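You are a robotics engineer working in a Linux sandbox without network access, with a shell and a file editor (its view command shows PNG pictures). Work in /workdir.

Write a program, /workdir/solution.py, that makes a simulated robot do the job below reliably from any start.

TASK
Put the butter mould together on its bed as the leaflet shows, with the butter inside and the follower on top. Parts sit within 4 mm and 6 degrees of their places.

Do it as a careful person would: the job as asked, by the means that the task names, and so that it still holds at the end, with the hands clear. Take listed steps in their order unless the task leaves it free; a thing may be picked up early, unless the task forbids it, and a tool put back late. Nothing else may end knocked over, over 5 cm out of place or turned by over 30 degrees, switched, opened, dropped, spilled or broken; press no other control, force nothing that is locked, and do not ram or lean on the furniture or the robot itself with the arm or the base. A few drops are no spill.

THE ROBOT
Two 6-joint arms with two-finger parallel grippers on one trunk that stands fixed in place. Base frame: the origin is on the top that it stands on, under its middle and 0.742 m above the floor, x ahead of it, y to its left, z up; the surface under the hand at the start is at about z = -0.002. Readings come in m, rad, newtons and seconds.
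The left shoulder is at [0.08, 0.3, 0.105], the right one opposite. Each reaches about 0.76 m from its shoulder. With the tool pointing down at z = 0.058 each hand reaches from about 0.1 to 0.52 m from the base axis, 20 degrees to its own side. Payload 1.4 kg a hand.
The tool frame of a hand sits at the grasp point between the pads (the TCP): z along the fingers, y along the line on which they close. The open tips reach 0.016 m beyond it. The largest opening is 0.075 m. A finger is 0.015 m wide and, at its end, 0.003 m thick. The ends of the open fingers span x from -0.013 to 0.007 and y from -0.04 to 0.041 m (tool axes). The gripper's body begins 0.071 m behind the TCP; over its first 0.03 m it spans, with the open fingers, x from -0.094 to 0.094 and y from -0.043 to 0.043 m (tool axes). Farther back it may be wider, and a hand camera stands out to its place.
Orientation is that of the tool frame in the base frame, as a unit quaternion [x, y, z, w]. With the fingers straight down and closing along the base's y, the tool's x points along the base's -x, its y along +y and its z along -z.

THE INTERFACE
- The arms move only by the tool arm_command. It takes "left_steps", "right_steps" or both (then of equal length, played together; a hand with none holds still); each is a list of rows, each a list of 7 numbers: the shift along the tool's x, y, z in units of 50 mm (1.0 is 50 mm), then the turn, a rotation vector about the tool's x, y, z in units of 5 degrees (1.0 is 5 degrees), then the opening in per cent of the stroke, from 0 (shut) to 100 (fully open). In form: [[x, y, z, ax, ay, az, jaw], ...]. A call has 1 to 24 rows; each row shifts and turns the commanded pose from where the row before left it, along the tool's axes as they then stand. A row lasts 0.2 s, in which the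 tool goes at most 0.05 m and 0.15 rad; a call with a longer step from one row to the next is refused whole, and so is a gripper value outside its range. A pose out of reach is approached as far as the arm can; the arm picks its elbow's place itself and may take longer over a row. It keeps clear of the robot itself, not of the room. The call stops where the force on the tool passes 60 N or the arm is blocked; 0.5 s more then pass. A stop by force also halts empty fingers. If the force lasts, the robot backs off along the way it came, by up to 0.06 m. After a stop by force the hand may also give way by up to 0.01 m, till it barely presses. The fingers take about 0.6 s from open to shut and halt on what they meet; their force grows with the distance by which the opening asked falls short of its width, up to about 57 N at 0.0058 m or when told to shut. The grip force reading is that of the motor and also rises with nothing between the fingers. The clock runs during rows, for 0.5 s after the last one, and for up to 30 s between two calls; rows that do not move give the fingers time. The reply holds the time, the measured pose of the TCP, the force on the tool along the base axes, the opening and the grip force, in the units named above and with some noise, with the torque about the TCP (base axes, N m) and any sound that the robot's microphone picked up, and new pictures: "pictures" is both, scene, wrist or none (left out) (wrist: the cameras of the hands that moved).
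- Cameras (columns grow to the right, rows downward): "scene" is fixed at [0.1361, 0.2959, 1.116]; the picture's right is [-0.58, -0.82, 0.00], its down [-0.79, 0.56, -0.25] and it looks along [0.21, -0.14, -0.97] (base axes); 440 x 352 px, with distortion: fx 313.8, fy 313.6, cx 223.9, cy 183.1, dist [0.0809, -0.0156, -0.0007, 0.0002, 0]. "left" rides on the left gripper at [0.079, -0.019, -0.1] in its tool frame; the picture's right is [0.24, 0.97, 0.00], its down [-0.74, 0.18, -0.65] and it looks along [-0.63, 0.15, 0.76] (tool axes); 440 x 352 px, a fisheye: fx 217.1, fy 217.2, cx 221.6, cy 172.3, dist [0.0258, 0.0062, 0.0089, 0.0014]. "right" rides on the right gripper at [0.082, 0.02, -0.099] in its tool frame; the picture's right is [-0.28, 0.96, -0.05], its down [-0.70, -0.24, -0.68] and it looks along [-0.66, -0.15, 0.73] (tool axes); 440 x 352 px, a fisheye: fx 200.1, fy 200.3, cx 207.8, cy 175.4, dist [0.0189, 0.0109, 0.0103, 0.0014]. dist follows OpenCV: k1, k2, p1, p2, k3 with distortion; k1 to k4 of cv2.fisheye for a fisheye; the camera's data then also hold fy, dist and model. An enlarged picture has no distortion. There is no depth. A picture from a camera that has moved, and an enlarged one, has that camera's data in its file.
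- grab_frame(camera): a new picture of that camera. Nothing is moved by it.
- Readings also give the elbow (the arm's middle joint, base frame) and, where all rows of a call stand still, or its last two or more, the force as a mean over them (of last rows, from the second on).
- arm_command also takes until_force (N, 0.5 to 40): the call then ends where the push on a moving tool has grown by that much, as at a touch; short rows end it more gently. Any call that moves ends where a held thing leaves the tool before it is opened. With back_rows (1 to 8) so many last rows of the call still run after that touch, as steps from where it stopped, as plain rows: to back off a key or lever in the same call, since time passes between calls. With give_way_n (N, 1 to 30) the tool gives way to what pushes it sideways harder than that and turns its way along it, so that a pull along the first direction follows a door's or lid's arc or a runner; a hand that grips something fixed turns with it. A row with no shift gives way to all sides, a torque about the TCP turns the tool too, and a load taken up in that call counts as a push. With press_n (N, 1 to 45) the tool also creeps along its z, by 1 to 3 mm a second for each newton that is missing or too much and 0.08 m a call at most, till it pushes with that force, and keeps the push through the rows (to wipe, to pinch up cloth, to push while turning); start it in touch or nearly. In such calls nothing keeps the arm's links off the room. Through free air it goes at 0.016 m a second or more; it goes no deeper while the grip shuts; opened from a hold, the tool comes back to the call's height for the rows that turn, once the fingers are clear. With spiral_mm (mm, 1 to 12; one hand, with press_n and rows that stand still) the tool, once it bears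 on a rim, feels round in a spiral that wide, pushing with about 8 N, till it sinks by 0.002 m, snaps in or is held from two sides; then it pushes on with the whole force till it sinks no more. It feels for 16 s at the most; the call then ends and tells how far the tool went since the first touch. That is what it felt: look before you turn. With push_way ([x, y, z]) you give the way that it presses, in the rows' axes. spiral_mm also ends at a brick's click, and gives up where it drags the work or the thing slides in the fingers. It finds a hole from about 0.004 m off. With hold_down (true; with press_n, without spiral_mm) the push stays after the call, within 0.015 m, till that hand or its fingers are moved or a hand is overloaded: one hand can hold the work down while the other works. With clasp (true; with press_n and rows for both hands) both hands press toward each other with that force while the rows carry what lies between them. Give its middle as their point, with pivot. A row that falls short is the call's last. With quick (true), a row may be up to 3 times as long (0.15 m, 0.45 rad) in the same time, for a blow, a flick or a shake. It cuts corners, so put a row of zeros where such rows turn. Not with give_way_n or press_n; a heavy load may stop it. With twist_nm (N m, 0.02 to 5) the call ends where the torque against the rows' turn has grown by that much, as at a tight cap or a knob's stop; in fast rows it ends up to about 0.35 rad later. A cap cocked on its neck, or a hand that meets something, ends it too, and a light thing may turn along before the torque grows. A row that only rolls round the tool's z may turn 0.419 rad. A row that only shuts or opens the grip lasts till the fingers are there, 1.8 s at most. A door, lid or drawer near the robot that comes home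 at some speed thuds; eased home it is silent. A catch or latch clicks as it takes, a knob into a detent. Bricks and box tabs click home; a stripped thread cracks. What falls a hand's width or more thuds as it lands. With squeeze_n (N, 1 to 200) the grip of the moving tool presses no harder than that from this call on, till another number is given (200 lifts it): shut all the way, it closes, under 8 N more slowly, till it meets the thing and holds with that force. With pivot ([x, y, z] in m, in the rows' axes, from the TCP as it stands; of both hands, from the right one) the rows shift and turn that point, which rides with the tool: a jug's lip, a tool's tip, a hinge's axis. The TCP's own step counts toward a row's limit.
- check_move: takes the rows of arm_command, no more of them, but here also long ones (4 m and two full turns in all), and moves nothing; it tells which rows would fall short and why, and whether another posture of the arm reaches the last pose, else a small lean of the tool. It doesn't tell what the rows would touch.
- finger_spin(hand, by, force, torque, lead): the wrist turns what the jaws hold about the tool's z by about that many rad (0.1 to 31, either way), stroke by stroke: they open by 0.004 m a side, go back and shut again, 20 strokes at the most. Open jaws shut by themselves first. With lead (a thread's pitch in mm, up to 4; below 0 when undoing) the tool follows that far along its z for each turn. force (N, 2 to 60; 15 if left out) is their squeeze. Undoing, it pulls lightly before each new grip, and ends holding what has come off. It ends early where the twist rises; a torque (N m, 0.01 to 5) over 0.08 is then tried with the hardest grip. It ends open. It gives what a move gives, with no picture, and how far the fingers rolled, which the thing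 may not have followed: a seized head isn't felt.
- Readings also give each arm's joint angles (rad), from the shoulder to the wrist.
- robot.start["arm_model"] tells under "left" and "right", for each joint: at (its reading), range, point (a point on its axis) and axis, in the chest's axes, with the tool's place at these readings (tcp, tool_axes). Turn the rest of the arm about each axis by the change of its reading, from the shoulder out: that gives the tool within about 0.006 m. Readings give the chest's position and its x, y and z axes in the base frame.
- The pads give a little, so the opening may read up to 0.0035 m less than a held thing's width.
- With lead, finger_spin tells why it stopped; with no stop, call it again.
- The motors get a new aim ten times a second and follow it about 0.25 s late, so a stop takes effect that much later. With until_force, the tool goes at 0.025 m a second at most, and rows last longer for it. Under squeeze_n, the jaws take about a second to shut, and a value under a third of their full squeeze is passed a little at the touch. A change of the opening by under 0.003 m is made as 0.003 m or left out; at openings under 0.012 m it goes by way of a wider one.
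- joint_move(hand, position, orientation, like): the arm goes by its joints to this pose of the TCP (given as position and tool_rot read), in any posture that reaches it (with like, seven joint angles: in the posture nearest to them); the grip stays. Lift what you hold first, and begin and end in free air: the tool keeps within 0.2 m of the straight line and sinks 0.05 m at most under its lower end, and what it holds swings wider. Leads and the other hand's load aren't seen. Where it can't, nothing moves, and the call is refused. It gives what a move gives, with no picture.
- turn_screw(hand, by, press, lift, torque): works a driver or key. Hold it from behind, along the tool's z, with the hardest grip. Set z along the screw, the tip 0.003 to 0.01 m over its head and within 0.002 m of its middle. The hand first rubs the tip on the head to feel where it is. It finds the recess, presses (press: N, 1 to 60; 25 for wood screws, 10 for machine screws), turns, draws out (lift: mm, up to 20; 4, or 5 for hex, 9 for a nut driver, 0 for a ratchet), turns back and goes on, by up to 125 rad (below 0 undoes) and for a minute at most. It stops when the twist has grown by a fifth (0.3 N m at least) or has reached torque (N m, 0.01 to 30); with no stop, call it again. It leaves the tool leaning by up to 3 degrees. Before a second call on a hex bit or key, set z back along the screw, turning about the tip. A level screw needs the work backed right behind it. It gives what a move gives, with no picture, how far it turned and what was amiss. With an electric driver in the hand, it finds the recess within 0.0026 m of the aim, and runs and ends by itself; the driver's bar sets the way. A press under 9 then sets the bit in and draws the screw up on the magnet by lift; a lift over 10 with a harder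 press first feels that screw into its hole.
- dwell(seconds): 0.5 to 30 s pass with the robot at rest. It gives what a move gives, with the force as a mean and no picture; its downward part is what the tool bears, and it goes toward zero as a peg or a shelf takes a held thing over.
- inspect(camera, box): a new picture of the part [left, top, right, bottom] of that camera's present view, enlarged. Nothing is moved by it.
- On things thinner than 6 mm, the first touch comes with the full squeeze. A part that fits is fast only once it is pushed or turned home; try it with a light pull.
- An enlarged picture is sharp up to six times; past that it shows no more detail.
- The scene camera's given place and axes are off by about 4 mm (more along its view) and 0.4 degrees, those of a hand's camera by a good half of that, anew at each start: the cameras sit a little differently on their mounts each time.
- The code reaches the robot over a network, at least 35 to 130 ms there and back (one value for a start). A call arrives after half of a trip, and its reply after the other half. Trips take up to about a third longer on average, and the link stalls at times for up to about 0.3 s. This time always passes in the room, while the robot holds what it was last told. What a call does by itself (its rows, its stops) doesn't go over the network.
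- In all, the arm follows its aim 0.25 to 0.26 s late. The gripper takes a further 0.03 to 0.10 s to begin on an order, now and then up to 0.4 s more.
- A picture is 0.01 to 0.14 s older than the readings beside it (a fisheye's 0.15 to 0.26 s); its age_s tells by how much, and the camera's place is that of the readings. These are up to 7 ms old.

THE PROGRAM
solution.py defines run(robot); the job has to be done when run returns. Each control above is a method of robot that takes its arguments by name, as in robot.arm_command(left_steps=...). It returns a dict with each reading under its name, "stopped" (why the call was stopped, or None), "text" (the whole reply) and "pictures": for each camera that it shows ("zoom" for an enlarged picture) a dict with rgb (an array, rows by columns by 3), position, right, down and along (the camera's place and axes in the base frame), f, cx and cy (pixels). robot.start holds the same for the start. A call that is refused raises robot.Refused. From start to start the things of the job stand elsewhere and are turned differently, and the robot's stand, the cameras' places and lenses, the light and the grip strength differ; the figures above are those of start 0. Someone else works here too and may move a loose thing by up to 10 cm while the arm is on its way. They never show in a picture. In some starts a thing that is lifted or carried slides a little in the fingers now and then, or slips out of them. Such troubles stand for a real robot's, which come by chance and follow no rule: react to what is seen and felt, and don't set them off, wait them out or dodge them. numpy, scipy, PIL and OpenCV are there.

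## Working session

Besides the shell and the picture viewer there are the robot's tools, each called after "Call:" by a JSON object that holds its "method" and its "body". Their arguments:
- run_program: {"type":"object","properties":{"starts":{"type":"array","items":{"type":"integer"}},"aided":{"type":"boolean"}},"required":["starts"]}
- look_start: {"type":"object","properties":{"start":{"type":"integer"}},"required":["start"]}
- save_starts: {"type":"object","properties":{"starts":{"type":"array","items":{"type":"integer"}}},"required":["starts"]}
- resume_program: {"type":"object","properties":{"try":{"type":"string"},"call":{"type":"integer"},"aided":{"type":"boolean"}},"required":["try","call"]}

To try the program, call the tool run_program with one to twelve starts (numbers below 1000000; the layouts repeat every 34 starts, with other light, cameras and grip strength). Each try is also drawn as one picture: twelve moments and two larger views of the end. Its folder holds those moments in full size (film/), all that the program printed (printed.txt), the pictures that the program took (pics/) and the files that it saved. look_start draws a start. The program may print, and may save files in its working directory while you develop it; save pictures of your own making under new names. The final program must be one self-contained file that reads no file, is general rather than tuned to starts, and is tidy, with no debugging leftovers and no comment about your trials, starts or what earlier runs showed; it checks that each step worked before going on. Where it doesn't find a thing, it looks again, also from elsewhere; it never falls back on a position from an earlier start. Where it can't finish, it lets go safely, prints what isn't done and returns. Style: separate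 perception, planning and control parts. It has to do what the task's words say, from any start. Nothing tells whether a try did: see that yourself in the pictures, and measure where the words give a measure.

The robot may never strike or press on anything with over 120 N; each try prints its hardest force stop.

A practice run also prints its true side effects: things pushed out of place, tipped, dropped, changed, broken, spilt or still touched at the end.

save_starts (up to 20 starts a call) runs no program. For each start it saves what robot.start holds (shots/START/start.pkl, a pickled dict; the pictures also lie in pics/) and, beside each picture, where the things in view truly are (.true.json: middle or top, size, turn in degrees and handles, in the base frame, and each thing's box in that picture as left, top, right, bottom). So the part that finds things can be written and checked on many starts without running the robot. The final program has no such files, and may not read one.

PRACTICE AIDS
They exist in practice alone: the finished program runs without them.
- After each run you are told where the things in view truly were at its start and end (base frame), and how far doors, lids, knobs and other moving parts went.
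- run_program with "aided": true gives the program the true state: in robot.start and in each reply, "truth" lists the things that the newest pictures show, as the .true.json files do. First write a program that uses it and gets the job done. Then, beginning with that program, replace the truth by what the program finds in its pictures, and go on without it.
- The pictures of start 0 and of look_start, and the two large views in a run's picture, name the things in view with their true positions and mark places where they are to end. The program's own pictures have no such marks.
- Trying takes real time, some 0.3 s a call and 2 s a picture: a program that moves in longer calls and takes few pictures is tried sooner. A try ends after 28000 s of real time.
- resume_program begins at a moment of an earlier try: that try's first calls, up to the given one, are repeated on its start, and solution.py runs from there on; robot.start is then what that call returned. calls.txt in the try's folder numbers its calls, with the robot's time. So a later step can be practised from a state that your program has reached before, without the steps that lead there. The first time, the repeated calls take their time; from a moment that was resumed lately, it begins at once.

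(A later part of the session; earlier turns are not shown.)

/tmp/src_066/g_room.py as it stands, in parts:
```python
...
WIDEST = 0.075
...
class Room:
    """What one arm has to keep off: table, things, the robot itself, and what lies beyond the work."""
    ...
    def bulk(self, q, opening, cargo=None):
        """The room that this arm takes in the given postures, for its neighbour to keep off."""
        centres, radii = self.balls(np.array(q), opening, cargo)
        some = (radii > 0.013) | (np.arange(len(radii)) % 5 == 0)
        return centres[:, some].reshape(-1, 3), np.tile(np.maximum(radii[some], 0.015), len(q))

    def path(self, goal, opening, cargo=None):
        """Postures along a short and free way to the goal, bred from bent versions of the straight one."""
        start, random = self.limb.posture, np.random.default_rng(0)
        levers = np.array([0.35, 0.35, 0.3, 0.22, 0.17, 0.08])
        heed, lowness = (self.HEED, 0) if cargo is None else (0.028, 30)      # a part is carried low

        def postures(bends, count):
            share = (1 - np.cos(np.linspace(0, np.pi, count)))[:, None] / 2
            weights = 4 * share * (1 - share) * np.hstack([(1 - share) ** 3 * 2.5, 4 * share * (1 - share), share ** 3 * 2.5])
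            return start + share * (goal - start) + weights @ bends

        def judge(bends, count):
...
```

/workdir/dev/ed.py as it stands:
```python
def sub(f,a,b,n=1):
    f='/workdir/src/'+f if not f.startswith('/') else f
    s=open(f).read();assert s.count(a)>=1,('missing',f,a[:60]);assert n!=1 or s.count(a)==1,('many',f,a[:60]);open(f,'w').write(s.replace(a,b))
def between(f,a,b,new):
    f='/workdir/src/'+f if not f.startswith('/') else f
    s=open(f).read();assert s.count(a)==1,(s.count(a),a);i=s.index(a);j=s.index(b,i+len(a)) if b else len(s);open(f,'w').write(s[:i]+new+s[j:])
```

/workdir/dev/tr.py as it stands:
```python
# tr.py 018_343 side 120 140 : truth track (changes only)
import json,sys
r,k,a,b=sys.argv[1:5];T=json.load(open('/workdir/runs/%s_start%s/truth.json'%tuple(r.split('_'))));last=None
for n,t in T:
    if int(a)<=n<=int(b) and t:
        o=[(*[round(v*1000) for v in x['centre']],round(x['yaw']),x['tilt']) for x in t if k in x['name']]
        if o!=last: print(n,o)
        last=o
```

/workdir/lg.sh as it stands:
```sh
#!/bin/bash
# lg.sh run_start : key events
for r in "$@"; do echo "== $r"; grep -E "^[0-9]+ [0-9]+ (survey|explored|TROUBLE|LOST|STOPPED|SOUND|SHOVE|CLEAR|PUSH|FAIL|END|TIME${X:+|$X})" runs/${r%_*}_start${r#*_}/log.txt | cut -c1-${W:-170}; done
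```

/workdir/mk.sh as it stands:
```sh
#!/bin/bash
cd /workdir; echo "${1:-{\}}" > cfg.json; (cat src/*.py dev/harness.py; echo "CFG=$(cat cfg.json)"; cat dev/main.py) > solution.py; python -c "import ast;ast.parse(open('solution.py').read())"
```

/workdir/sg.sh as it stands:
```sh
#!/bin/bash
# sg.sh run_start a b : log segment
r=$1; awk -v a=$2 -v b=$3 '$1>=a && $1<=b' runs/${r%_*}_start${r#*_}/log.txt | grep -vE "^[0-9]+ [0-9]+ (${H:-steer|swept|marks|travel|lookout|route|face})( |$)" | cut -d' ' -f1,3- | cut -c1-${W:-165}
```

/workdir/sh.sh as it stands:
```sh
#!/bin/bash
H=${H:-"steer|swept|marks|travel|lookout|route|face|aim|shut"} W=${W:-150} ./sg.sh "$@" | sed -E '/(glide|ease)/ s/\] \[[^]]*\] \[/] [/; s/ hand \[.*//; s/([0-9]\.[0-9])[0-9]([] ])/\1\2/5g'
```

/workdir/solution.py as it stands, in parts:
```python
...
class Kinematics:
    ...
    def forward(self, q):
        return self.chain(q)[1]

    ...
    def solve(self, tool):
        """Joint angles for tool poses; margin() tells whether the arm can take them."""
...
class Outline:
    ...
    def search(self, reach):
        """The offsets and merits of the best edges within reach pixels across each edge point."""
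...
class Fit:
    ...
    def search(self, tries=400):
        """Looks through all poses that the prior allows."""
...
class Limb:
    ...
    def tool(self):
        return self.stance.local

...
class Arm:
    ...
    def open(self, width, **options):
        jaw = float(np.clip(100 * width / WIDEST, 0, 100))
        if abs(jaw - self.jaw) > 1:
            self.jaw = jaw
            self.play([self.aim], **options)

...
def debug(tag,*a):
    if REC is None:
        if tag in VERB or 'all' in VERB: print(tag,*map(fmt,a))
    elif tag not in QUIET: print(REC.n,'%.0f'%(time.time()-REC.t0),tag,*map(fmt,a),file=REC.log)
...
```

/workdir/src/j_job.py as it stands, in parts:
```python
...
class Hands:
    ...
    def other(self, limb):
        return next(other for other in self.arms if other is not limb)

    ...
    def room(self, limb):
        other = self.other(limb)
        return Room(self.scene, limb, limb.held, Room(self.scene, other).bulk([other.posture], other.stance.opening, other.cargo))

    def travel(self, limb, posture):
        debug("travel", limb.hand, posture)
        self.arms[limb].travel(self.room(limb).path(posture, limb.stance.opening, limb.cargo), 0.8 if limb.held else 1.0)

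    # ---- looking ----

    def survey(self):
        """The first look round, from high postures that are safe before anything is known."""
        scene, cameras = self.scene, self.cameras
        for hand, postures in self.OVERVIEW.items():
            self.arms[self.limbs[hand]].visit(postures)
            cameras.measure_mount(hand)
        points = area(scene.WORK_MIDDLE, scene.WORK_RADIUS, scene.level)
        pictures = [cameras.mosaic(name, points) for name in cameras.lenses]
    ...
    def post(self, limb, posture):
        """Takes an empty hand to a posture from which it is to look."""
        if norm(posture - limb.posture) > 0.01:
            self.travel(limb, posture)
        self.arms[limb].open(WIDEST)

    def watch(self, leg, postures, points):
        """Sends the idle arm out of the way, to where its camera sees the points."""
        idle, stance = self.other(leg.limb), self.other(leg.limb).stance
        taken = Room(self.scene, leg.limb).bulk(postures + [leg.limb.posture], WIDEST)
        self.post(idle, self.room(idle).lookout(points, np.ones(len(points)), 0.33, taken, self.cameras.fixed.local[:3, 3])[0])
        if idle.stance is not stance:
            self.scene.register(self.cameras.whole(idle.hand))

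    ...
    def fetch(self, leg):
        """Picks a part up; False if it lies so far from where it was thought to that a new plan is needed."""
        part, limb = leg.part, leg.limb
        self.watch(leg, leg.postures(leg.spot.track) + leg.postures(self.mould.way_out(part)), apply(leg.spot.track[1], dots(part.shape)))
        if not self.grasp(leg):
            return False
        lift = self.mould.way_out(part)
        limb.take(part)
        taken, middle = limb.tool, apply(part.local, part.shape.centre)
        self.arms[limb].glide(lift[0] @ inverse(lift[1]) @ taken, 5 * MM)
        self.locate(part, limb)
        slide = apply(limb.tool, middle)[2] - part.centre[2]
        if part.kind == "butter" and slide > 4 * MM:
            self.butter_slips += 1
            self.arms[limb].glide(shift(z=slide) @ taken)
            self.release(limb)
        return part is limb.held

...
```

```bash
cd /workdir && cat > /tmp/e3.py <<'EOF'
exec(open('/workdir/dev/ed.py').read())
sub('j_job.py','''    # ---- looking ----
''','''    def approach(self, limb, tool):
        """Takes a hand to a pose for its work; the idle arm makes way if need be."""
        posture = limb.kin.solve(tool)
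        try:
            self.room(limb).path(posture, limb.stance.opening, limb.cargo)
        except Trouble:
            if not self.other(limb).held:
                path = Room(self.scene, limb, limb.held).path(posture, limb.stance.opening, limb.cargo)
                self.watch(limb, list(path[5::6]), tool[None, :3, 3])
        self.travel(limb, posture)

    # ---- looking ----
''')
between('j_job.py','    def travel(self, limb, posture):','    # ---- looking ----','''    def travel(self, limb, posture, right_of_way=True):
        """Takes an arm to a posture; if the other one is idle and bars the way, it is sent aside."""
        try:
            path = self.room(limb).path(posture)
        except Trouble:
            if right_of_way and not self.other(limb).held:
                path = Room(self.scene, limb, limb.held).path(posture)
                debug("MAKEWAY", limb.hand)
                self.watch(limb, list(path[5::6]), limb.kin.forward(path[-1:])[:, :3, 3])
            path = self.room(limb).path(posture, 1)
        debug("travel", limb.hand, posture)
        self.arms[limb].travel(path, 0.8 if limb.held else 1.0)

''')
sub('j_job.py','''            self.travel(limb, posture)
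        self.arms[limb].open(WIDEST)''','''            self.travel(limb, posture, False)
        self.arms[limb].open(WIDEST)''')
between('j_job.py','    def watch(self, leg, postures, points):','        self.post(idle,','''    def watch(self, limb, postures, points):
        """Sends the other arm out of the way of these postures, to where its camera sees the points."""
        idle, stance = self.other(limb), self.other(limb).stance
        taken = Room(self.scene, limb).bulk(postures + [limb.posture], WIDEST)
''')
sub('j_job.py','self.watch(leg, ','self.watch(limb, ',3)
sub('g_room.py','''    def path(self, goal, opening, cargo=None):
        """Postures along a short and free way to the goal, bred from bent versions of the straight one."""
        start, random = self.limb.posture, np.random.default_rng(0)
''','''    def path(self, goal, seed=0):
        """Postures along a short and free way to the goal, bred from bent versions of the straight one."""
        start, opening, cargo, random = self.limb.posture, self.limb.stance.opening, self.limb.cargo, np.random.default_rng(seed)
''')
EOF
python /tmp/e3.py; grep -n "\.path(\|watch(" src/*.py dev/h_*.py; ./mk.sh '{"cap":2400}'; python -m pyflakes solution.py 2>/dev/null | head; rm -rf runs/066*/pics; python - <<'EOF'
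import glob,re,collections
d=collections.defaultdict(list)
for f in sorted(glob.glob('/workdir/runs/0[3-6]*/log.txt')):
    t=open(f).read()
    if 'survey' in t[:20000] and re.search(r'END.* fol',t) and 'LEG side' in t:
        r,s=re.findall(r'(\d+)_start(\d+)',f)[0];d[int(s)%34].append(r+'_'+s)
for k in range(34): print(k,d[k])
EOF
```

```text
src/j_job.py:36:            path = self.room(limb).path(posture)
src/j_job.py:39:                path = Room(self.scene, limb, limb.held).path(posture)
src/j_job.py:41:                self.watch(limb, list(path[5::6]), limb.kin.forward(path[-1:])[:, :3, 3])
src/j_job.py:42:            path = self.room(limb).path(posture, 1)
src/j_job.py:86:    def watch(self, limb, postures, points):
src/j_job.py:119:        self.watch(limb, leg.postures(leg.spot.track) + leg.postures(self.mould.way_out(part)), apply(leg.spot.track[1], dots(part.shape)))
src/j_job.py:173:        self.watch(limb, leg.postures(track), apply(track[1], dots(part.shape)))
src/j_job.py:231:        self.watch(limb, leg.postures(track) + leg.postures(track[:2]), apply(track[-1], dots(part.shape)))
0 []
1 ['030_341']
2 ['046_342']
3 ['030_343', '046_343', '052_377', '066_479']
4 ['046_344']
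5 ['046_345', '052_345', '052_379', '066_481']
6 ['046_346']
7 ['046_347']
8 ['046_348']
9 ['066_485']
10 []
11 []
12 ['030_352']
13 ['066_489']
14 ['052_388', '066_490']
15 []
16 ['030_356']
17 ['052_391']
18 ['030_358']
19 []
20 []
21 []
22 ['066_498']
23 []
24 ['030_364', '052_398', '066_500']
25 ['046_365']
26 ['052_366', '066_502']
27 []
28 []
29 []
30 ['052_404', '066_506']
31 []
32 []
33 []
```

Call:
{"method": "run_program", "body": {"starts": [510,511,521,525,529,530,531,537,538], "aided": true}}

```text
start 510: the program ran to its end; ended at 1251 s after 1204 calls; force stops 0; side effects: none; picture: runs/067_start510/film.png
truly, at the start (base frame, m): long mould side middle [0.53, 0.126, 0.035], turned -115.0 degrees; short mould end middle [0.498, 0.201, 0.031], turned 65.0 degrees; tie bar middle [0.141, -0.07, 0.009], turned -106.0 degrees; brass pin middle [0.282, 0.271, 0.004], turned 174.0 degrees; long mould side middle [0.575, 0.105, 0.035], turned -115.0 degrees; short mould end middle [0.452, 0.103, 0.031], turned 65.0 degrees; tie bar middle [0.257, 0.051, 0.009], turned 103.0 degrees; brass pin middle [0.113, 0.035, 0.005], turned -179.0 degrees; butter pat middle [0.61, 0.346, 0.028], turned -19.0 degrees; knobbed follower middle [0.464, 0.41, 0.024], turned 131.0 degrees; buttermilk jug middle [0.3, -0.432, 0.103], turned 82.0 degrees; marble slab middle [0.583, 0.341, 0.002], turned -124.0 degrees; board holder middle [0.525, 0.128, 0.007], turned -115.0 degrees; pin holder middle [0.157, 0.131, 0.019], turned -155.0 degrees
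truly, at the end (base frame, m): long mould side middle [0.344, 0.258, 0.044], turned -129.0 degrees; short mould end middle [0.409, 0.278, 0.048], turned -40.0 degrees; tie bar middle [0.32, 0.173, 0.053], turned -129.0 degrees; brass pin middle [0.363, 0.138, 0.039], turned 93.0 degrees; long mould side middle [0.401, 0.212, 0.044], turned 51.0 degrees; short mould end middle [0.336, 0.19, 0.048], turned 141.0 degrees; tie bar middle [0.423, 0.298, 0.053], turned -129.0 degrees; brass pin middle [0.466, 0.262, 0.039], turned -135.0 degrees; knobbed follower middle [0.373, 0.234, 0.091], turned 51.0 degrees; buttermilk jug middle [0.3, -0.432, 0.103], turned 82.0 degrees; marble slab middle [0.583, 0.341, 0.002], turned -124.0 degrees; pin holder middle [0.157, 0.131, 0.019], turned -155.0 degrees
The mould is put together.

start 511: the program ran to its end; ended at 1051 s after 947 calls; force stops 0; side effects: none; picture: runs/067_start511/film.png
truly, at the start (base frame, m): long mould side middle [0.572, 0.14, 0.036], turned -109.0 degrees; short mould end middle [0.529, 0.216, 0.032], turned 71.0 degrees; tie bar middle [0.146, 0.189, 0.009], turned 151.0 degrees; brass pin middle [0.43, 0.286, 0.018], turned -179.0 degrees; long mould side middle [0.622, 0.122, 0.036], turned -109.0 degrees; short mould end middle [0.491, 0.106, 0.032], turned 71.0 degrees; tie bar middle [0.396, -0.023, 0.009], turned 98.0 degrees; brass pin middle [0.282, -0.173, 0.004], turned 8.0 degrees; butter pat middle [0.481, 0.501, 0.029], turned -140.0 degrees; knobbed follower middle [0.294, 0.483, 0.024], turned 180.0 degrees; buttermilk jug middle [0.593, -0.369, 0.101], turned 83.0 degrees; marble slab middle [0.443, 0.465, 0.001], turned -118.0 degrees; board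 holder middle [0.566, 0.142, 0.006], turned -109.0 degrees; pin holder middle [0.216, 0.037, 0.013], turned -49.0 degrees; butter mould leaflet middle [0.709, 0.499, 0.127], turned -108.0 degrees
truly, at the end (base frame, m): long mould side middle [0.285, 0.216, 0.046], turned -99.0 degrees; short mould end middle [0.334, 0.27, 0.05], turned 170.0 degrees; tie bar middle [0.31, 0.124, 0.055], turned -99.0 degrees; brass pin middle [0.368, 0.115, 0.041], turned 71.0 degrees; long mould side middle [0.362, 0.203, 0.046], turned 81.0 degrees; short mould end middle [0.314, 0.149, 0.05], turned 170.0 degrees; tie bar middle [0.337, 0.295, 0.055], turned -99.0 degrees; brass pin middle [0.395, 0.285, 0.041], turned -120.0 degrees; knobbed follower middle [0.322, 0.21, 0.096], turned 81.0 degrees; marble slab middle [0.443, 0.465, 0.001], turned -118.0 degrees; buttermilk jug middle [0.593, -0.369, 0.101], turned 83.0 degrees; pin holder middle [0.216, 0.037, 0.013], turned -49.0 degrees
The mould is put together.

start 521: the program ran to its end; ended at 976 s after 867 calls; force stops 0; side effects: none; picture: runs/067_start521/film.png
truly, at the start (base frame, m): long mould side middle [0.521, 0.177, 0.032], turned -128.0 degrees; short mould end middle [0.505, 0.259, 0.028], turned 52.0 degrees; tie bar middle [0.352, -0.094, 0.006], turned -118.0 degrees; brass pin middle [0.169, 0.279, 0.001], turned 116.0 degrees; long mould side middle [0.56, 0.147, 0.032], turned -128.0 degrees; short mould end middle [0.438, 0.171, 0.028], turned 52.0 degrees; tie bar middle [0.387, 0.029, 0.006], turned 32.0 degrees; brass pin middle [0.282, 0.107, 0.001], turned 67.0 degrees; butter pat middle [0.322, 0.521, 0.017], turned 50.0 degrees; knobbed follower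 middle [0.585, 0.494, 0.025], turned -177.0 degrees; buttermilk jug middle [0.408, -0.434, 0.099], turned 22.0 degrees; board holder middle [0.516, 0.181, 0.003], turned -128.0 degrees; marble slab middle [0.496, 0.438, -0.002], turned -90.0 degrees; pin holder middle [0.182, 0.119, 0.016], turned -88.0 degrees; butter mould leaflet middle [0.822, 0.452, 0.136], turned -117.0 degrees
truly, at the end (base frame, m): long mould side middle [0.317, 0.281, 0.041], turned -121.0 degrees; short mould end middle [0.379, 0.312, 0.045], turned -31.0 degrees; tie bar middle [0.39, 0.333, 0.05], turned -121.0 degrees; brass pin middle [0.438, 0.304, 0.036], turned 18.0 degrees; long mould side middle [0.381, 0.243, 0.041], turned 59.0 degrees; short mould end middle [0.319, 0.212, 0.045], turned -31.0 degrees; tie bar middle [0.307, 0.191, 0.05], turned -121.0 degrees; brass pin middle [0.355, 0.163, 0.036], turned -170.0 degrees; butter pat middle [0.349, 0.263, 0.039], turned -121.0 degrees; knobbed follower middle [0.348, 0.262, 0.089], turned -121.0 degrees; buttermilk jug middle [0.408, -0.434, 0.099], turned 22.0 degrees; marble slab middle [0.496, 0.438, -0.002], turned -90.0 degrees; pin holder middle [0.182, 0.119, 0.016], turned -88.0 degrees; board holder middle [0.516, 0.181, 0.003], turned -128.0 degrees
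The mould is put together.

start 525: the program ran to its end; ended at 1059 s after 935 calls; force stops 0; side effects: none; picture: runs/067_start525/film.png
truly, at the start (base frame, m): long mould side middle [0.323, -0.19, 0.03], turned 166.0 degrees; short mould end middle [0.386, -0.147, 0.026], turned -14.0 degrees; tie bar middle [0.269, 0.26, 0.006], turned -43.0 degrees; brass pin middle [0.206, -0.004, 0.001], turned -173.0 degrees; long mould side middle [0.311, -0.235, 0.03], turned 166.0 degrees; short mould end middle [0.287, -0.121, 0.026], turned -14.0 degrees; tie bar middle [0.144, -0.12, 0.006], turned -118.0 degrees; brass pin middle [0.328, 0.148, 0.001], turned 74.0 degrees; butter pat middle [0.405, 0.251, 0.016], turned -48.0 degrees; knobbed follower middle [0.541, 0.227, 0.019], turned -80.0 degrees; board holder middle [0.324, -0.184, 0.003], turned 166.0 degrees; butter mould leaflet middle [0.735, -0.262, 0.123], turned -172.0 degrees; marble slab middle [0.601, -0.04, -0.002], turned -129.0 degrees; pin holder middle [0.1, 0.12, 0.01], turned -167.0 degrees
truly, at the end (base frame, m): long mould side middle [0.344, 0.096, 0.038], turned 178.0 degrees; short mould end middle [0.288, 0.064, 0.042], turned 88.0 degrees; tie bar middle [0.266, 0.065, 0.047], turned 178.0 degrees; brass pin middle [0.417, 0.007, 0.034], turned 32.0 degrees; long mould side middle [0.341, 0.027, 0.038], turned -2.0 degrees; short mould end middle [0.396, 0.059, 0.042], turned -93.0 degrees; tie bar middle [0.418, 0.058, 0.047], turned 178.0 degrees; brass pin middle [0.264, 0.013, 0.034], turned -171.0 degrees; butter pat middle [0.34, 0.06, 0.036], turned -2.0 degrees; knobbed follower middle [0.343, 0.063, 0.082], turned 178.0 degrees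; board holder middle [0.324, -0.185, 0.003], turned 166.0 degrees; marble slab middle [0.601, -0.04, -0.002], turned -129.0 degrees
The mould is put together.

start 529: the program ran to its end; ended at 1191 s after 1053 calls; force stops 0; side effects: none; picture: runs/067_start529/film.png
truly, at the start (base frame, m): long mould side middle [0.576, 0.252, 0.028], turned -116.0 degrees; short mould end middle [0.547, 0.323, 0.024], turned 64.0 degrees; tie bar middle [0.245, 0.0, 0.004], turned -120.0 degrees; brass pin middle [0.222, 0.311, -0.001], turned -72.0 degrees; long mould side middle [0.618, 0.232, 0.028], turned -116.0 degrees; short mould end middle [0.502, 0.232, 0.024], turned 64.0 degrees; tie bar middle [0.253, -0.145, 0.004], turned -77.0 degrees; brass pin middle [0.143, 0.35, -0.001], turned 78.0 degrees; butter pat middle [0.481, 0.014, 0.022], turned 48.0 degrees; knobbed follower middle [0.366, 0.412, 0.017], turned -23.0 degrees; board holder middle [0.571, 0.255, 0.001], turned -116.0 degrees; buttermilk jug middle [0.231, -0.421, 0.098], turned 62.0 degrees; marble slab middle [0.448, 0.044, -0.004], turned -158.0 degrees; pin holder middle [0.147, 0.06, 0.007], turned -125.0 degrees; butter mould leaflet middle [0.829, 0.22, 0.134], turned -127.0 degrees
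truly, at the end (base frame, m): long mould side middle [0.29, 0.206, 0.036], turned -133.0 degrees; short mould end middle [0.278, 0.143, 0.04], turned -43.0 degrees; tie bar middle [0.366, 0.239, 0.044], turned -133.0 degrees; brass pin middle [0.301, 0.092, 0.031], turned 36.0 degrees; long mould side middle [0.34, 0.159, 0.036], turned 47.0 degrees; short mould end middle [0.352, 0.222, 0.04], turned -43.0 degrees; tie bar middle [0.264, 0.127, 0.044], turned -133.0 degrees; brass pin middle [0.404, 0.202, 0.031], turned -107.0 degrees; knobbed follower middle [0.314, 0.183, 0.08], turned -133.0 degrees; buttermilk jug middle [0.231, -0.421, 0.098], turned 62.0 degrees; board holder middle [0.563, 0.258, 0.001], turned -116.0 degrees; marble slab middle [0.449, 0.044, -0.003], turned -159.0 degrees; pin holder middle [0.147, 0.06, 0.007], turned -125.0 degrees
The mould is put together.

start 530: the program ran to its end; ended at 1013 s after 956 calls; force stops 0; side effects: none; picture: runs/067_start530/film.png
truly, at the start (base frame, m): long mould side middle [0.516, -0.093, 0.035], turned -85.0 degrees; short mould end middle [0.449, -0.042, 0.031], turned 96.0 degrees; tie bar middle [0.357, -0.274, 0.008], turned -95.0 degrees; brass pin middle [0.178, -0.004, 0.003], turned 12.0 degrees; long mould side middle [0.567, -0.089, 0.035], turned -85.0 degrees; short mould end middle [0.458, -0.154, 0.031], turned 95.0 degrees; tie bar middle [0.556, -0.31, 0.008], turned -101.0 degrees; brass pin middle [0.138, -0.162, 0.003], turned -76.0 degrees; butter pat middle [0.411, 0.145, 0.028], turned 64.0 degrees; knobbed follower middle [0.247, 0.182, 0.023], turned -69.0 degrees; marble slab middle [0.425, 0.18, 0.0], turned -108.0 degrees;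 pin holder middle [0.191, -0.267, 0.018], turned -119.0 degrees; butter mould leaflet middle [0.65, 0.266, 0.128], turned -104.0 degrees; board holder middle [0.51, -0.093, 0.005], turned -85.0 degrees; buttermilk jug middle [0.577, -0.635, 0.101], turned 96.0 degrees
truly, at the end (base frame, m): long mould side middle [0.251, -0.083, 0.044], turned -92.0 degrees; short mould end middle [0.286, -0.144, 0.048], turned -3.0 degrees; tie bar middle [0.291, -0.001, 0.053], turned -92.0 degrees; brass pin middle [0.348, -0.004, 0.039], turned -103.0 degrees; long mould side middle [0.325, -0.087, 0.044], turned 88.0 degrees; short mould end middle [0.291, -0.026, 0.048], turned -3.0 degrees; tie bar middle [0.284, -0.168, 0.053], turned -92.0 degrees; brass pin middle [0.341, -0.17, 0.039], turned 9.0 degrees; butter pat middle [0.287, -0.085, 0.042], turned -91.0 degrees; knobbed follower middle [0.288, -0.085, 0.092], turned -92.0 degrees; pin holder middle [0.191, -0.267, 0.018], turned -119.0 degrees; board holder middle [0.499, -0.098, 0.005], turned -86.0 degrees; marble slab middle [0.425, 0.18, 0.0], turned -108.0 degrees; butter mould leaflet middle [0.65, 0.266, 0.128], turned -104.0 degrees
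The mould is put together.

start 531: the program ran to its end; ended at 911 s after 798 calls; force stops 0; side effects: none; picture: runs/067_start531/film.png
truly, at the start (base frame, m): long mould side middle [0.501, 0.221, 0.032], turned -102.0 degrees; short mould end middle [0.451, 0.288, 0.028], turned 78.0 degrees; tie bar middle [0.34, -0.04, 0.006], turned -178.0 degrees; brass pin middle [0.153, 0.146, 0.001], turned -77.0 degrees; long mould side middle [0.55, 0.211, 0.032], turned -102.0 degrees; short mould end middle [0.429, 0.18, 0.028], turned 78.0 degrees; tie bar middle [0.489, -0.083, 0.006], turned -99.0 degrees; brass pin middle [0.312, 0.057, 0.001], turned -152.0 degrees; butter pat middle [0.517, 0.443, 0.017], turned -113.0 degrees; knobbed follower middle [0.239, 0.482, 0.021], turned 32.0 degrees; buttermilk jug middle [0.547, -0.362, 0.099], turned 77.0 degrees; marble slab middle [0.403, 0.466, -0.002], turned -93.0 degrees; pin holder middle [0.191, 0.054, 0.016], turned -79.0 degrees; board holder middle [0.495, 0.222, 0.003], turned -102.0 degrees
truly, at the end (base frame, m): long mould side middle [0.275, 0.253, 0.041], turned -101.0 degrees; short mould end middle [0.323, 0.304, 0.045], turned -10.0 degrees; tie bar middle [0.327, 0.327, 0.05], turned -100.0 degrees; brass pin middle [0.351, 0.155, 0.036], turned -135.0 degrees; long mould side middle [0.348, 0.24, 0.041], turned 79.0 degrees; short mould end middle [0.301, 0.189, 0.045], turned 170.0 degrees; tie bar middle [0.296, 0.166, 0.05], turned -101.0 degrees; brass pin middle [0.382, 0.317, 0.036], turned 0.0 degrees; butter pat middle [0.311, 0.246, 0.039], turned 80.0 degrees; knobbed follower middle [0.312, 0.247, 0.089], turned -101.0 degrees; marble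 slab middle [0.403, 0.466, -0.002], turned -93.0 degrees; buttermilk jug middle [0.547, -0.362, 0.099], turned 77.0 degrees; board holder middle [0.494, 0.222, 0.003], turned -102.0 degrees; pin holder middle [0.191, 0.054, 0.016], turned -79.0 degrees; butter mould leaflet middle [0.696, 0.532, 0.126], turned -103.0 degrees
The mould is put together.

start 537: the program ran to its end; ended at 1056 s after 1014 calls; force stops 0; side effects: none; picture: runs/067_start537/film.png
truly, at the start (base frame, m): long mould side middle [0.49, -0.025, 0.039], turned -146.0 degrees; short mould end middle [0.501, 0.063, 0.035], turned 34.0 degrees; tie bar middle [0.263, -0.062, 0.011], turned 45.0 degrees; brass pin middle [0.345, -0.169, 0.006], turned 128.0 degrees; long mould side middle [0.52, -0.069, 0.039], turned -146.0 degrees; short mould end middle [0.403, -0.003, 0.035], turned 34.0 degrees; tie bar middle [0.026, -0.104, 0.011], turned -31.0 degrees; brass pin middle [0.129, 0.16, 0.006], turned 108.0 degrees; butter pat middle [0.575, 0.182, 0.03], turned -19.0 degrees; knobbed follower middle [0.286, 0.316, 0.027], turned 111.0 degrees; marble slab middle [0.588, 0.208, 0.002], turned -123.0 degrees; buttermilk jug middle [0.151, -0.475, 0.103], turned 108.0 degrees; board holder middle [0.486, -0.02, 0.008], turned -146.0 degrees; pin holder middle [0.111, 0.066, 0.016], turned -116.0 degrees
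truly, at the end (base frame, m): long mould side middle [0.31, 0.177, 0.049], turned -136.0 degrees; short mould end middle [0.293, 0.104, 0.053], turned -46.0 degrees; tie bar middle [0.273, 0.087, 0.058], turned -136.0 degrees; brass pin middle [0.441, 0.165, 0.043], turned 124.0 degrees; long mould side middle [0.365, 0.119, 0.049], turned 44.0 degrees; short mould end middle [0.382, 0.19, 0.053], turned -46.0 degrees; tie bar middle [0.401, 0.209, 0.058], turned -136.0 degrees; brass pin middle [0.315, 0.044, 0.043], turned 92.0 degrees; knobbed follower middle [0.336, 0.148, 0.1], turned 44.0 degrees; buttermilk jug middle [0.151, -0.475, 0.103], turned 108.0 degrees; board holder middle [0.486, -0.02, 0.008], turned -146.0 degrees; marble slab middle [0.588, 0.208, 0.002], turned -123.0 degrees
The mould is put together.

start 538: the program ran to its end; ended at 974 s after 878 calls; force stops 0; side effects: none; picture: runs/067_start538/film.png
truly, at the start (base frame, m): long mould side middle [0.448, 0.009, 0.027], turned -147.0 degrees; short mould end middle [0.46, 0.086, 0.023], turned 33.0 degrees; tie bar middle [0.153, -0.051, 0.003], turned 14.0 degrees; brass pin middle [0.254, -0.086, -0.002], turned 119.0 degrees; long mould side middle [0.473, -0.03, 0.027], turned -147.0 degrees; short mould end middle [0.373, 0.03, 0.023], turned 33.0 degrees; tie bar middle [0.512, -0.18, 0.003], turned 160.0 degrees; brass pin middle [0.216, 0.193, -0.002], turned -23.0 degrees; butter pat middle [0.287, 0.305, 0.013], turned -160.0 degrees; knobbed follower middle [0.523, 0.295, 0.016], turned 48.0 degrees; marble slab middle [0.612, 0.228, -0.004], turned -134.0 degrees; board holder middle [0.445, 0.014, 0.0], turned -147.0 degrees; pin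 holder middle [0.183, 0.073, 0.012], turned -117.0 degrees; buttermilk jug middle [0.133, -0.479, 0.097], turned 69.0 degrees
truly, at the end (base frame, m): long mould side middle [0.354, 0.181, 0.036], turned -148.0 degrees; short mould end middle [0.327, 0.123, 0.039], turned -57.0 degrees; tie bar middle [0.308, 0.112, 0.044], turned -148.0 degrees; brass pin middle [0.465, 0.148, 0.031], turned -90.0 degrees; long mould side middle [0.391, 0.123, 0.036], turned 32.0 degrees; short mould end middle [0.418, 0.181, 0.039], turned -58.0 degrees; tie bar middle [0.438, 0.193, 0.044], turned -148.0 degrees; brass pin middle [0.336, 0.068, 0.031], turned -59.0 degrees; knobbed follower middle [0.372, 0.153, 0.08], turned 32.0 degrees; buttermilk jug middle [0.133, -0.479, 0.097], turned 69.0 degrees; board holder middle [0.445, 0.014, 0.0], turned -147.0 degrees; pin holder middle [0.183, 0.073, 0.012], turned -117.0 degrees
The mould is put together.
```

```bash
cd /workdir; rm -rf runs/067*/pics; X="MAKEWAY" W=175 ./lg.sh 067_510 067_511 067_521 067_525 067_529 067_530 067_531 067_537 067_538; grep -h "reconsider.*True" runs/067*/log.txt | cut -c1-150; ls dev
```

```text
== 067_510
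43 207 survey [] 0.99
455 920 PUSH bar 31.23 left 0.60
603 1206 PUSH bar 31.56 left 0.55
645 1296 STOPPED stopped in row 5 (left hand): the held thing left the tool; the commanded pose is now the measured one
645 1296 TROUBLE stopped in row 5 (left hand): the held thing left the tool; the commanded pose is now the measured one
647 1298 LOST pin <292.0 292.9 40.4 -71.3 -58.3 -81.3>
681 1343 explored []
698 1389 STOPPED stopped in row 5 (left hand): the held thing left the tool; the commanded pose is now the measured one
698 1389 TROUBLE stopped in row 5 (left hand): the held thing left the tool; the commanded pose is now the measured one
700 1390 LOST pin <292.2 292.9 41.3 -71.1 -58.1 -82.0>
735 1428 explored []
867 1674 STOPPED stopped in row 10 (left hand): the held thing left the tool; the commanded pose is now the measured one
867 1674 TROUBLE stopped in row 10 (left hand): the held thing left the tool; the commanded pose is now the measured one
869 1675 LOST pin <117.5 -7.2 173.4 -81.3 -25.1 -106.3>
900 1705 explored []
1204 2137 END <375.8 234.3 17.4 -0.0 -0.0 -129.9> 0.99 sid 0.7/0.1 sid 0.4/0.2 end 0.0/0.0 end 0.0/0.0 bar 0.7/0.7 bar 1.0/1.1 pin 0.9/0.0 pin 0.7/0.0 but 2.6/1.0 fol 0.8/0.2
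1204 2137 TIME real 2137 wait 1409 sim 1251
== 067_511
43 224 survey [] 1.06
66 300 TROUBLE the right hand is held up
141 441 TROUBLE the left hand is held up
507 1061 PUSH bar 18.04 left 0.50
646 1333 PUSH bar 17.35 left 0.57
947 1834 END <329.8 209.3 17.6 -0.0 -0.0 -99.5> 1.06 sid 0.5/0.2 sid 0.6/0.2 end 0.0/0.0 end 0.0/0.0 but 1.7/0.7 fol 1.4/0.2 bar 1.5/1.4 pin 0.5/0.0 pin 0.4/0.0 bar 1.1/0.4
947 1834 TIME real 1834 wait 1239 sim 1051
== 067_521
46 223 survey [] 1.00
141 417 STOPPED stopped in row 22 (left hand): the held thing left the tool; the commanded pose is now the measured one
141 417 TROUBLE stopped in row 22 (left hand): the held thing left the tool; the commanded pose is now the measured one
143 419 LOST side <141.0 -44.6 40.9 -0.8 0.5 30.4>
174 457 explored []
498 1046 PUSH bar 15.61 left 0.50
867 1641 END <354.9 262.9 16.7 -0.0 -0.0 -120.4> 1.00 sid 0.1/0.3 end 0.0/0.0 end 0.0/0.0 but 0.6/1.7 fol 0.8/0.2 bar 0.7/0.3 bar 0.9/0.5 pin 0.6/0.0 pin 0.6/0.0 sid 0.6/0.1
867 1641 TIME real 1641 wait 1092 sim 976
== 067_525
43 219 survey [] 0.93
583 1270 SHOVE pin 10.79 3.08 left <354.3 149.0 4.9 -113.2 28.8 -135.5> <337.0 157.4 4.9 -107.1 6.3 -121.9>
935 1845 END <348.5 67.4 16.7 0.0 0.0 177.6> 0.93 sid 0.3/0.7 sid 0.6/0.2 end 3.1/0.0 end 0.0/0.0 bar 0.4/0.6 bar 0.6/0.6 pin 0.2/0.0 pin 0.7/0.0 but 3.6/0.3 fol 1.2/0.2
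935 1845 TIME real 1845 wait 1169 sim 1059
== 067_529
43 230 survey [pin pin] 0.92
74 292 explored [pin]
104 334 explored [pin]
136 377 explored []
277 647 TROUBLE the side does not go in
499 1072 PUSH bar 16.27 left 0.55
632 1321 PUSH bar 26.62 left 0.56
675 1414 STOPPED stopped in row 5 (left hand): the held thing left the tool; the commanded pose is now the measured one
675 1414 TROUBLE stopped in row 5 (left hand): the held thing left the tool; the commanded pose is now the measured one
677 1415 LOST pin <155.4 348.5 41.4 -114.3 27.1 -133.0>
707 1452 explored []
726 1522 STOPPED stopped in row 20 (left hand): the held thing left the tool; the commanded pose is now the measured one
726 1522 TROUBLE stopped in row 20 (left hand): the held thing left the tool; the commanded pose is now the measured one
728 1524 LOST pin <208.1 -14.2 50.6 24.4 -78.3 25.8>
763 1566 explored []
1053 2033 END <308.1 185.4 14.5 -0.0 -0.0 -132.8> 0.92 sid 0.7/0.2 sid 0.5/0.3 end 0.1/0.0 end 0.1/0.0 bar 0.8/0.8 bar 0.6/0.3 pin 0.0/0.0 pin 0.1/0.0 but 1.8/1.2 fol 1.2/0.5
1053 2033 TIME real 2033 wait 1321 sim 1191
== 067_530
46 218 survey [pin] 1.01
75 277 explored []
409 832 PUSH bar 17.57 right 0.62
488 981 PUSH bar 33.96 left 0.50
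768 1527 STOPPED stopped in row 7 (left hand): the held thing left the tool; the commanded pose is now the measured one
768 1527 TROUBLE stopped in row 7 (left hand): the held thing left the tool; the commanded pose is now the measured one
770 1528 LOST follower <307.7 47.7 105.5 -6.1 0.5 102.8>
809 1575 explored []
826 1606 STOPPED stopped in row 5 (right hand): the held thing left the tool; the commanded pose is now the measured one
826 1606 TROUBLE stopped in row 5 (right hand): the held thing left the tool; the commanded pose is now the measured one
830 1609 LOST follower <297.2 110.2 36.7 0.9 -0.0 -75.3>
856 1637 explored []
956 1807 END <294.6 -87.3 18.5 -0.0 -0.0 -91.9> 1.01 sid 0.3/0.3 sid 0.2/0.5 end 0.0/0.0 end 0.0/0.0 but 1.9/1.8 bar 0.3/0.7 bar 1.0/0.7 pin 0.6/0.0 pin 0.7/0.0 fol 0.7/0.8
956 1807 TIME real 1807 wait 1149 sim 1013
== 067_531
43 230 survey [] 1.00
370 828 PUSH bar 29.83 left 0.55
451 990 PUSH bar 31.97 left 0.63
498 1107 MAKEWAY right
798 1635 END <305.7 243.5 18.8 -0.0 -0.0 -101.0> 1.00 sid 0.9/0.3 sid 0.6/0.1 end 0.0/0.0 end 0.0/0.0 but 2.4/1.2 fol 1.4/0.7 bar 0.6/1.4 bar 1.1/1.3 pin 0.5/0.0 pin 0.3/0.0
798 1635 TIME real 1635 wait 1036 sim 911
== 067_537
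43 220 survey [pin] 1.07
74 277 explored [pin]
102 321 explored []
489 972 PUSH bar 18.72 left 0.50
614 1266 TROUBLE the bar does not go in
657 1346 PUSH bar 17.44 left 0.55
881 1707 TROUBLE the left hand is held up
1014 1904 END <333.2 149.1 23.7 -0.0 -0.0 -135.8> 1.07 sid 0.3/0.1 sid 0.9/0.4 end 0.1/0.0 end 0.1/0.0 but 0.4/0.5 bar 1.1/1.3 bar 1.7/0.7 pin 0.6/0.0 fol 1.5/0.2 pin 0.6/0.0
1014 1904 TIME real 1904 wait 1246 sim 1056
== 067_538
43 213 survey [] 0.93
136 402 MAKEWAY right
416 922 PUSH bar 29.25 left 0.55
564 1219 PUSH bar 28.15 left 0.55
878 1744 END <373.2 153.1 15.4 -0.0 -0.0 -147.9> 0.93 sid 0.2/0.1 sid 0.6/0.3 end 0.0/0.0 end 0.1/0.0 but 1.1/1.5 fol 0.4/0.4 bar 1.1/1.1 bar 0.7/0.8 pin 0.2/0.0 pin 0.4/0.0
878 1744 TIME real 1744 wait 1133 sim 974
687 1371 reconsider pin [0.47 0.20 0.08 0.20 0.19 0.07 0.13 0.10 0.05 0.46 0.47 0.09 0.17] True
692 1380 reconsider pin [0.44 0.20 0.08 0.21 0.22 0.08 0.13 0.13 0.06 0.44 0.45 0.09 0.16] True
612 1324 reconsider pin [0.47 0.19 0.09 0.12 0.15 0.06 0.48 0.48 0.08 0.13 0.23 0.13 0.11] True
473 1018 reconsider pin [0.49 0.52 0.31 0.14 0.14 0.14 0.14 0.14 0.19 0.09 0.11 0.15 0.07] True
621 1296 reconsider pin [0.45 0.45 0.47 0.11 0.14 0.13 0.12 0.18 0.13 0.10 0.15 0.11 0.28] True
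384 855 reconsider pin [0.37 0.05 0.06 0.37 0.18 0.08 0.11 0.05 0.10 0.15 0.04 0.09 0.10] True
597 1295 reconsider pin [0.46 0.08 0.26 0.46 0.09 0.09 0.11 0.11 0.10 0.20 0.09 0.09 0.12] True
a4.py
ba.py
barp.py
basic.py
bw.py
cal.pkl
cal2.py
det.py
det2.py
e1.py
e2.py
e3.py
e4.py
ed.py
fall.py
fingers.py
fric.py
geo.py
gp.py
h_air.py
h_butter.py
h_chk.py
h_deep.py
h_drop.py
h_fric.py
h_id.py
h_lift.py
h_map.py
h_pos.py
h_pre.py
h_sag.py
h_short.py
h_sq.py
h_time.py
h_wedge.py
harness.py
hue.py
hull.py
lib.py
look.py
lostv.py
main.py
mem.py
mksv.py
mon.sh
pinb.py
pinfit.py
pins.py
plan.py
pshapes.py
rect.py
replay.py
stat.py
stuck.py
syn.py
top.py
tr.py
wat.py
why.py
```

View /workdir/runs/067_start525/film.png

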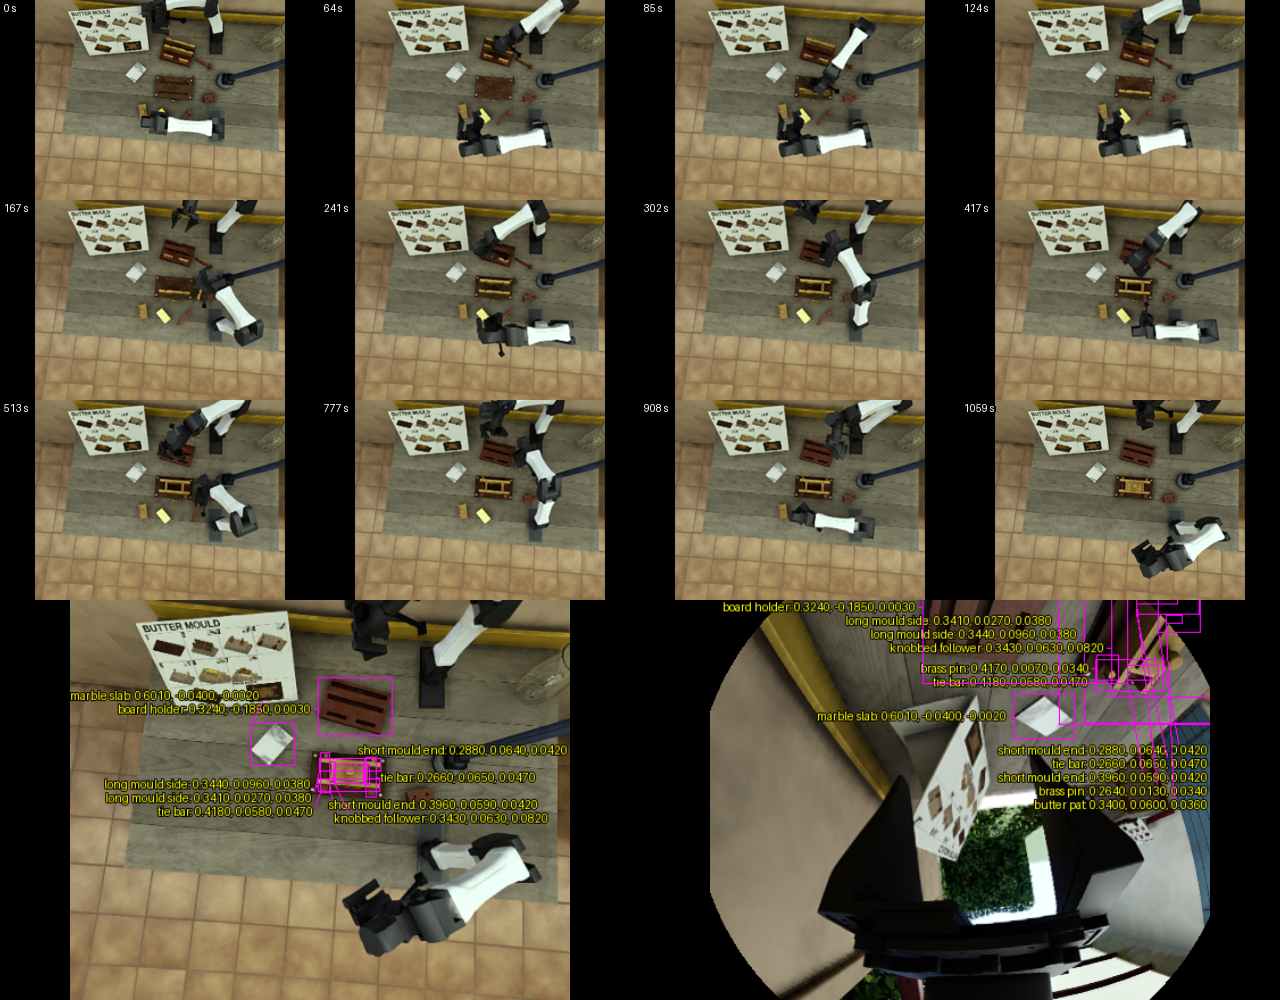

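```bash
cd /workdir && ls runs/067_start511 | grep -v -E "^(look|ck|survey)_"; ./sh.sh 067_511 43 78 | cut -c1-150; ./sh.sh 067_511 125 150 | cut -c1-150; python dev/tr.py 067_511 holder 40 160; python dev/tr.py 067_511 side 40 80
```

```text
calls.txt
film
film.png
log.txt
printed.txt
solution.py
truth.json
43 found holder 1.94
43 found leaflet [1.42] 0.99
43 net butter 6.17[492.67 502.47 22.32] 3.67[298.09 483.6 17.8] 3.63[474.0 485.9 21.7] 3.61[500.3 535.4 20.0]
43 found butter 3.24
43 net follower 5.35[301.29 483.49 23.58] 4.26[219.32 32.7 23.4] 3.31[229.2 48.6 33.5] 3.06[227.8 33.7 41.1]
43 found follower 2.27
43 net block 8.07[220.45 35.57 10.09] 6.18[221.66 35.4 23.4] 6.07[219.9 36.1 26.9] 4.47[222.8 47.1 21.8]
43 found block 3.30
43 net bar 6.88[401.27 -25.58 7.86] 6.13[401.35 -27.3 5.8] 5.75[410.8 -25.7 6.2] 5.55[398.9 -22.8 18.7]
43 found bar 3.68
43 net bar 5.41[150.99 188.72 6.53] 4.54[149.24 186.7 5.5] 4.51[151.7 188.1 13.2] 4.21[151.4 189.0 13.8]
43 found bar 2.31
43 net pin 4.21[437.06 284.61 18.03] 4.16[287.04 -174.1 0.7] 3.79[284.6 -170.1 13.8] 3.62[281.0 -153.6 28.7]
43 found pin 1.61
43 net pin 4.10[287.03 -173.73 2.14] 3.95[281.51 -157.9 27.0] 3.76[282.9 -166.6 20.2] 3.54[284.5 -168.7 12.1]
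43 found pin 1.35
43 survey [] 1.06
43 LEG side right 3.48 <65.2 0.0 55.3 163.1 0.0 -76.1> <580.7 137.2 -0.6 0.5 -0.2 -109.4> <290.7 215.8 9.1 -0.0 -0.0 -99.5>
50 look side  4 0.54 959 0.81 0.85 all 0.55 body [0.0 -0.1 0.1 -0.2 -0.2 -0.0]
54 glide [0.47 0.65 0.59 -0.04 -0.1 -0.0] [4.3 1.1 0.2]
58 look side  4 0.56 873 0.82 0.85 all 0.57 body [0.1 0.1 0.0 0.1 0.0 -0.0]
58 WEED 1 2 23.44
59 glide [-0.56 -0.68 -0.41 0.05 0.0 0.0] [-1.5 -0.4 0.6]
66 glide [2.79 0.65 26.46 0.91 -2.2 -0.1] [-0.2 1.3 -1.2]
66 TROUBLE the right hand is held up
71 glide [5.91 4.53 9.38 -0.48 0.6 -0.0] [-0.1 0.0 -0.8]
75 look side held 4 0.58 1183 0.79 0.94 all 0.58 body [-0.8 -0.5 1.9 -0.0 0.6 0.4]
75 WEED 1 2 28.94
75 BRING False 0.65 <63.0 -0.6 55.4 -163.4 0.5 75.5> <290.7 215.8 9.1 -0.0 -0.0 -99.5>
127 look side  3 0.59 670 0.95 0.91 all 0.62 body [-0.6 0.6 0.1 0.1 0.1 -0.0]
129 glide [0.45 0.08 0.37 0.05 -0.1 0.0] [-1.1 1.3 1.0]
132 look side  3 0.50 659 0.93 0.92 all 0.56 body [0.2 -0.0 0.5 0.0 -0.1 0.0]
135 glide [0.36 -0.40 -0.23 -0.24 -0.1 -0.1] [-1.8 -0.7 -1.1]
141 glide [-8.33 2.04 -7.61 0.54 2.6 0.1] [0.2 0.2 0.4]
141 TROUBLE the left hand is held up
144 glide [0.44 -0.59 0.40 0.04 -0.2 0.0] [1.2 0.4 -0.2]
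40 [(216, 37, 13, -49, 0), (566, 142, 6, -109, 0)]
46 [(566, 142, 6, -109, 0), (216, 37, 13, -49, 0)]
60 [(568, 141, 6, -109, 0), (216, 37, 13, -49, 0)]
65 [(568, 142, 6, -109, 0), (216, 37, 13, -49, 0)]
76 [(216, 37, 13, -49, 0), (568, 142, 6, -109, 0)]
124 [(568, 142, 6, -109, 0), (216, 37, 13, -49, 0)]
137 [(567, 142, 6, -109, 0), (216, 37, 13, -49, 0)]
138 [(565, 143, 6, -109, 0), (216, 37, 13, -49, 0)]
139 [(564, 143, 6, -109, 0), (216, 37, 13, -49, 0)]
147 [(216, 37, 13, -49, 0), (564, 143, 6, -109, 0)]
150 [(564, 143, 6, -109, 0), (216, 37, 13, -49, 0)]
40 [(572, 140, 36, -109, 0), (622, 122, 36, -109, 0)]
60 [(574, 140, 36, -109, 0), (623, 122, 36, -109, 0)]
62 [(573, 141, 52, -108, 2), (623, 122, 36, -109, 0)]
63 [(575, 141, 51, -108, 2), (623, 122, 36, -109, 0)]
64 [(577, 141, 50, -109, 2), (623, 122, 36, -109, 0)]
65 [(577, 141, 41, -109, 3), (623, 123, 36, -109, 0)]
66 [(576, 142, 40, -109, 3), (624, 123, 36, -109, 0)]
69 [(577, 142, 46, -109, 2), (624, 123, 36, -109, 0)]
71 [(569, 137, 73, -109, 2), (624, 123, 36, -109, 0)]
76 [(275, 218, 85, -98, 15), (624, 123, 36, -109, 0)]
```

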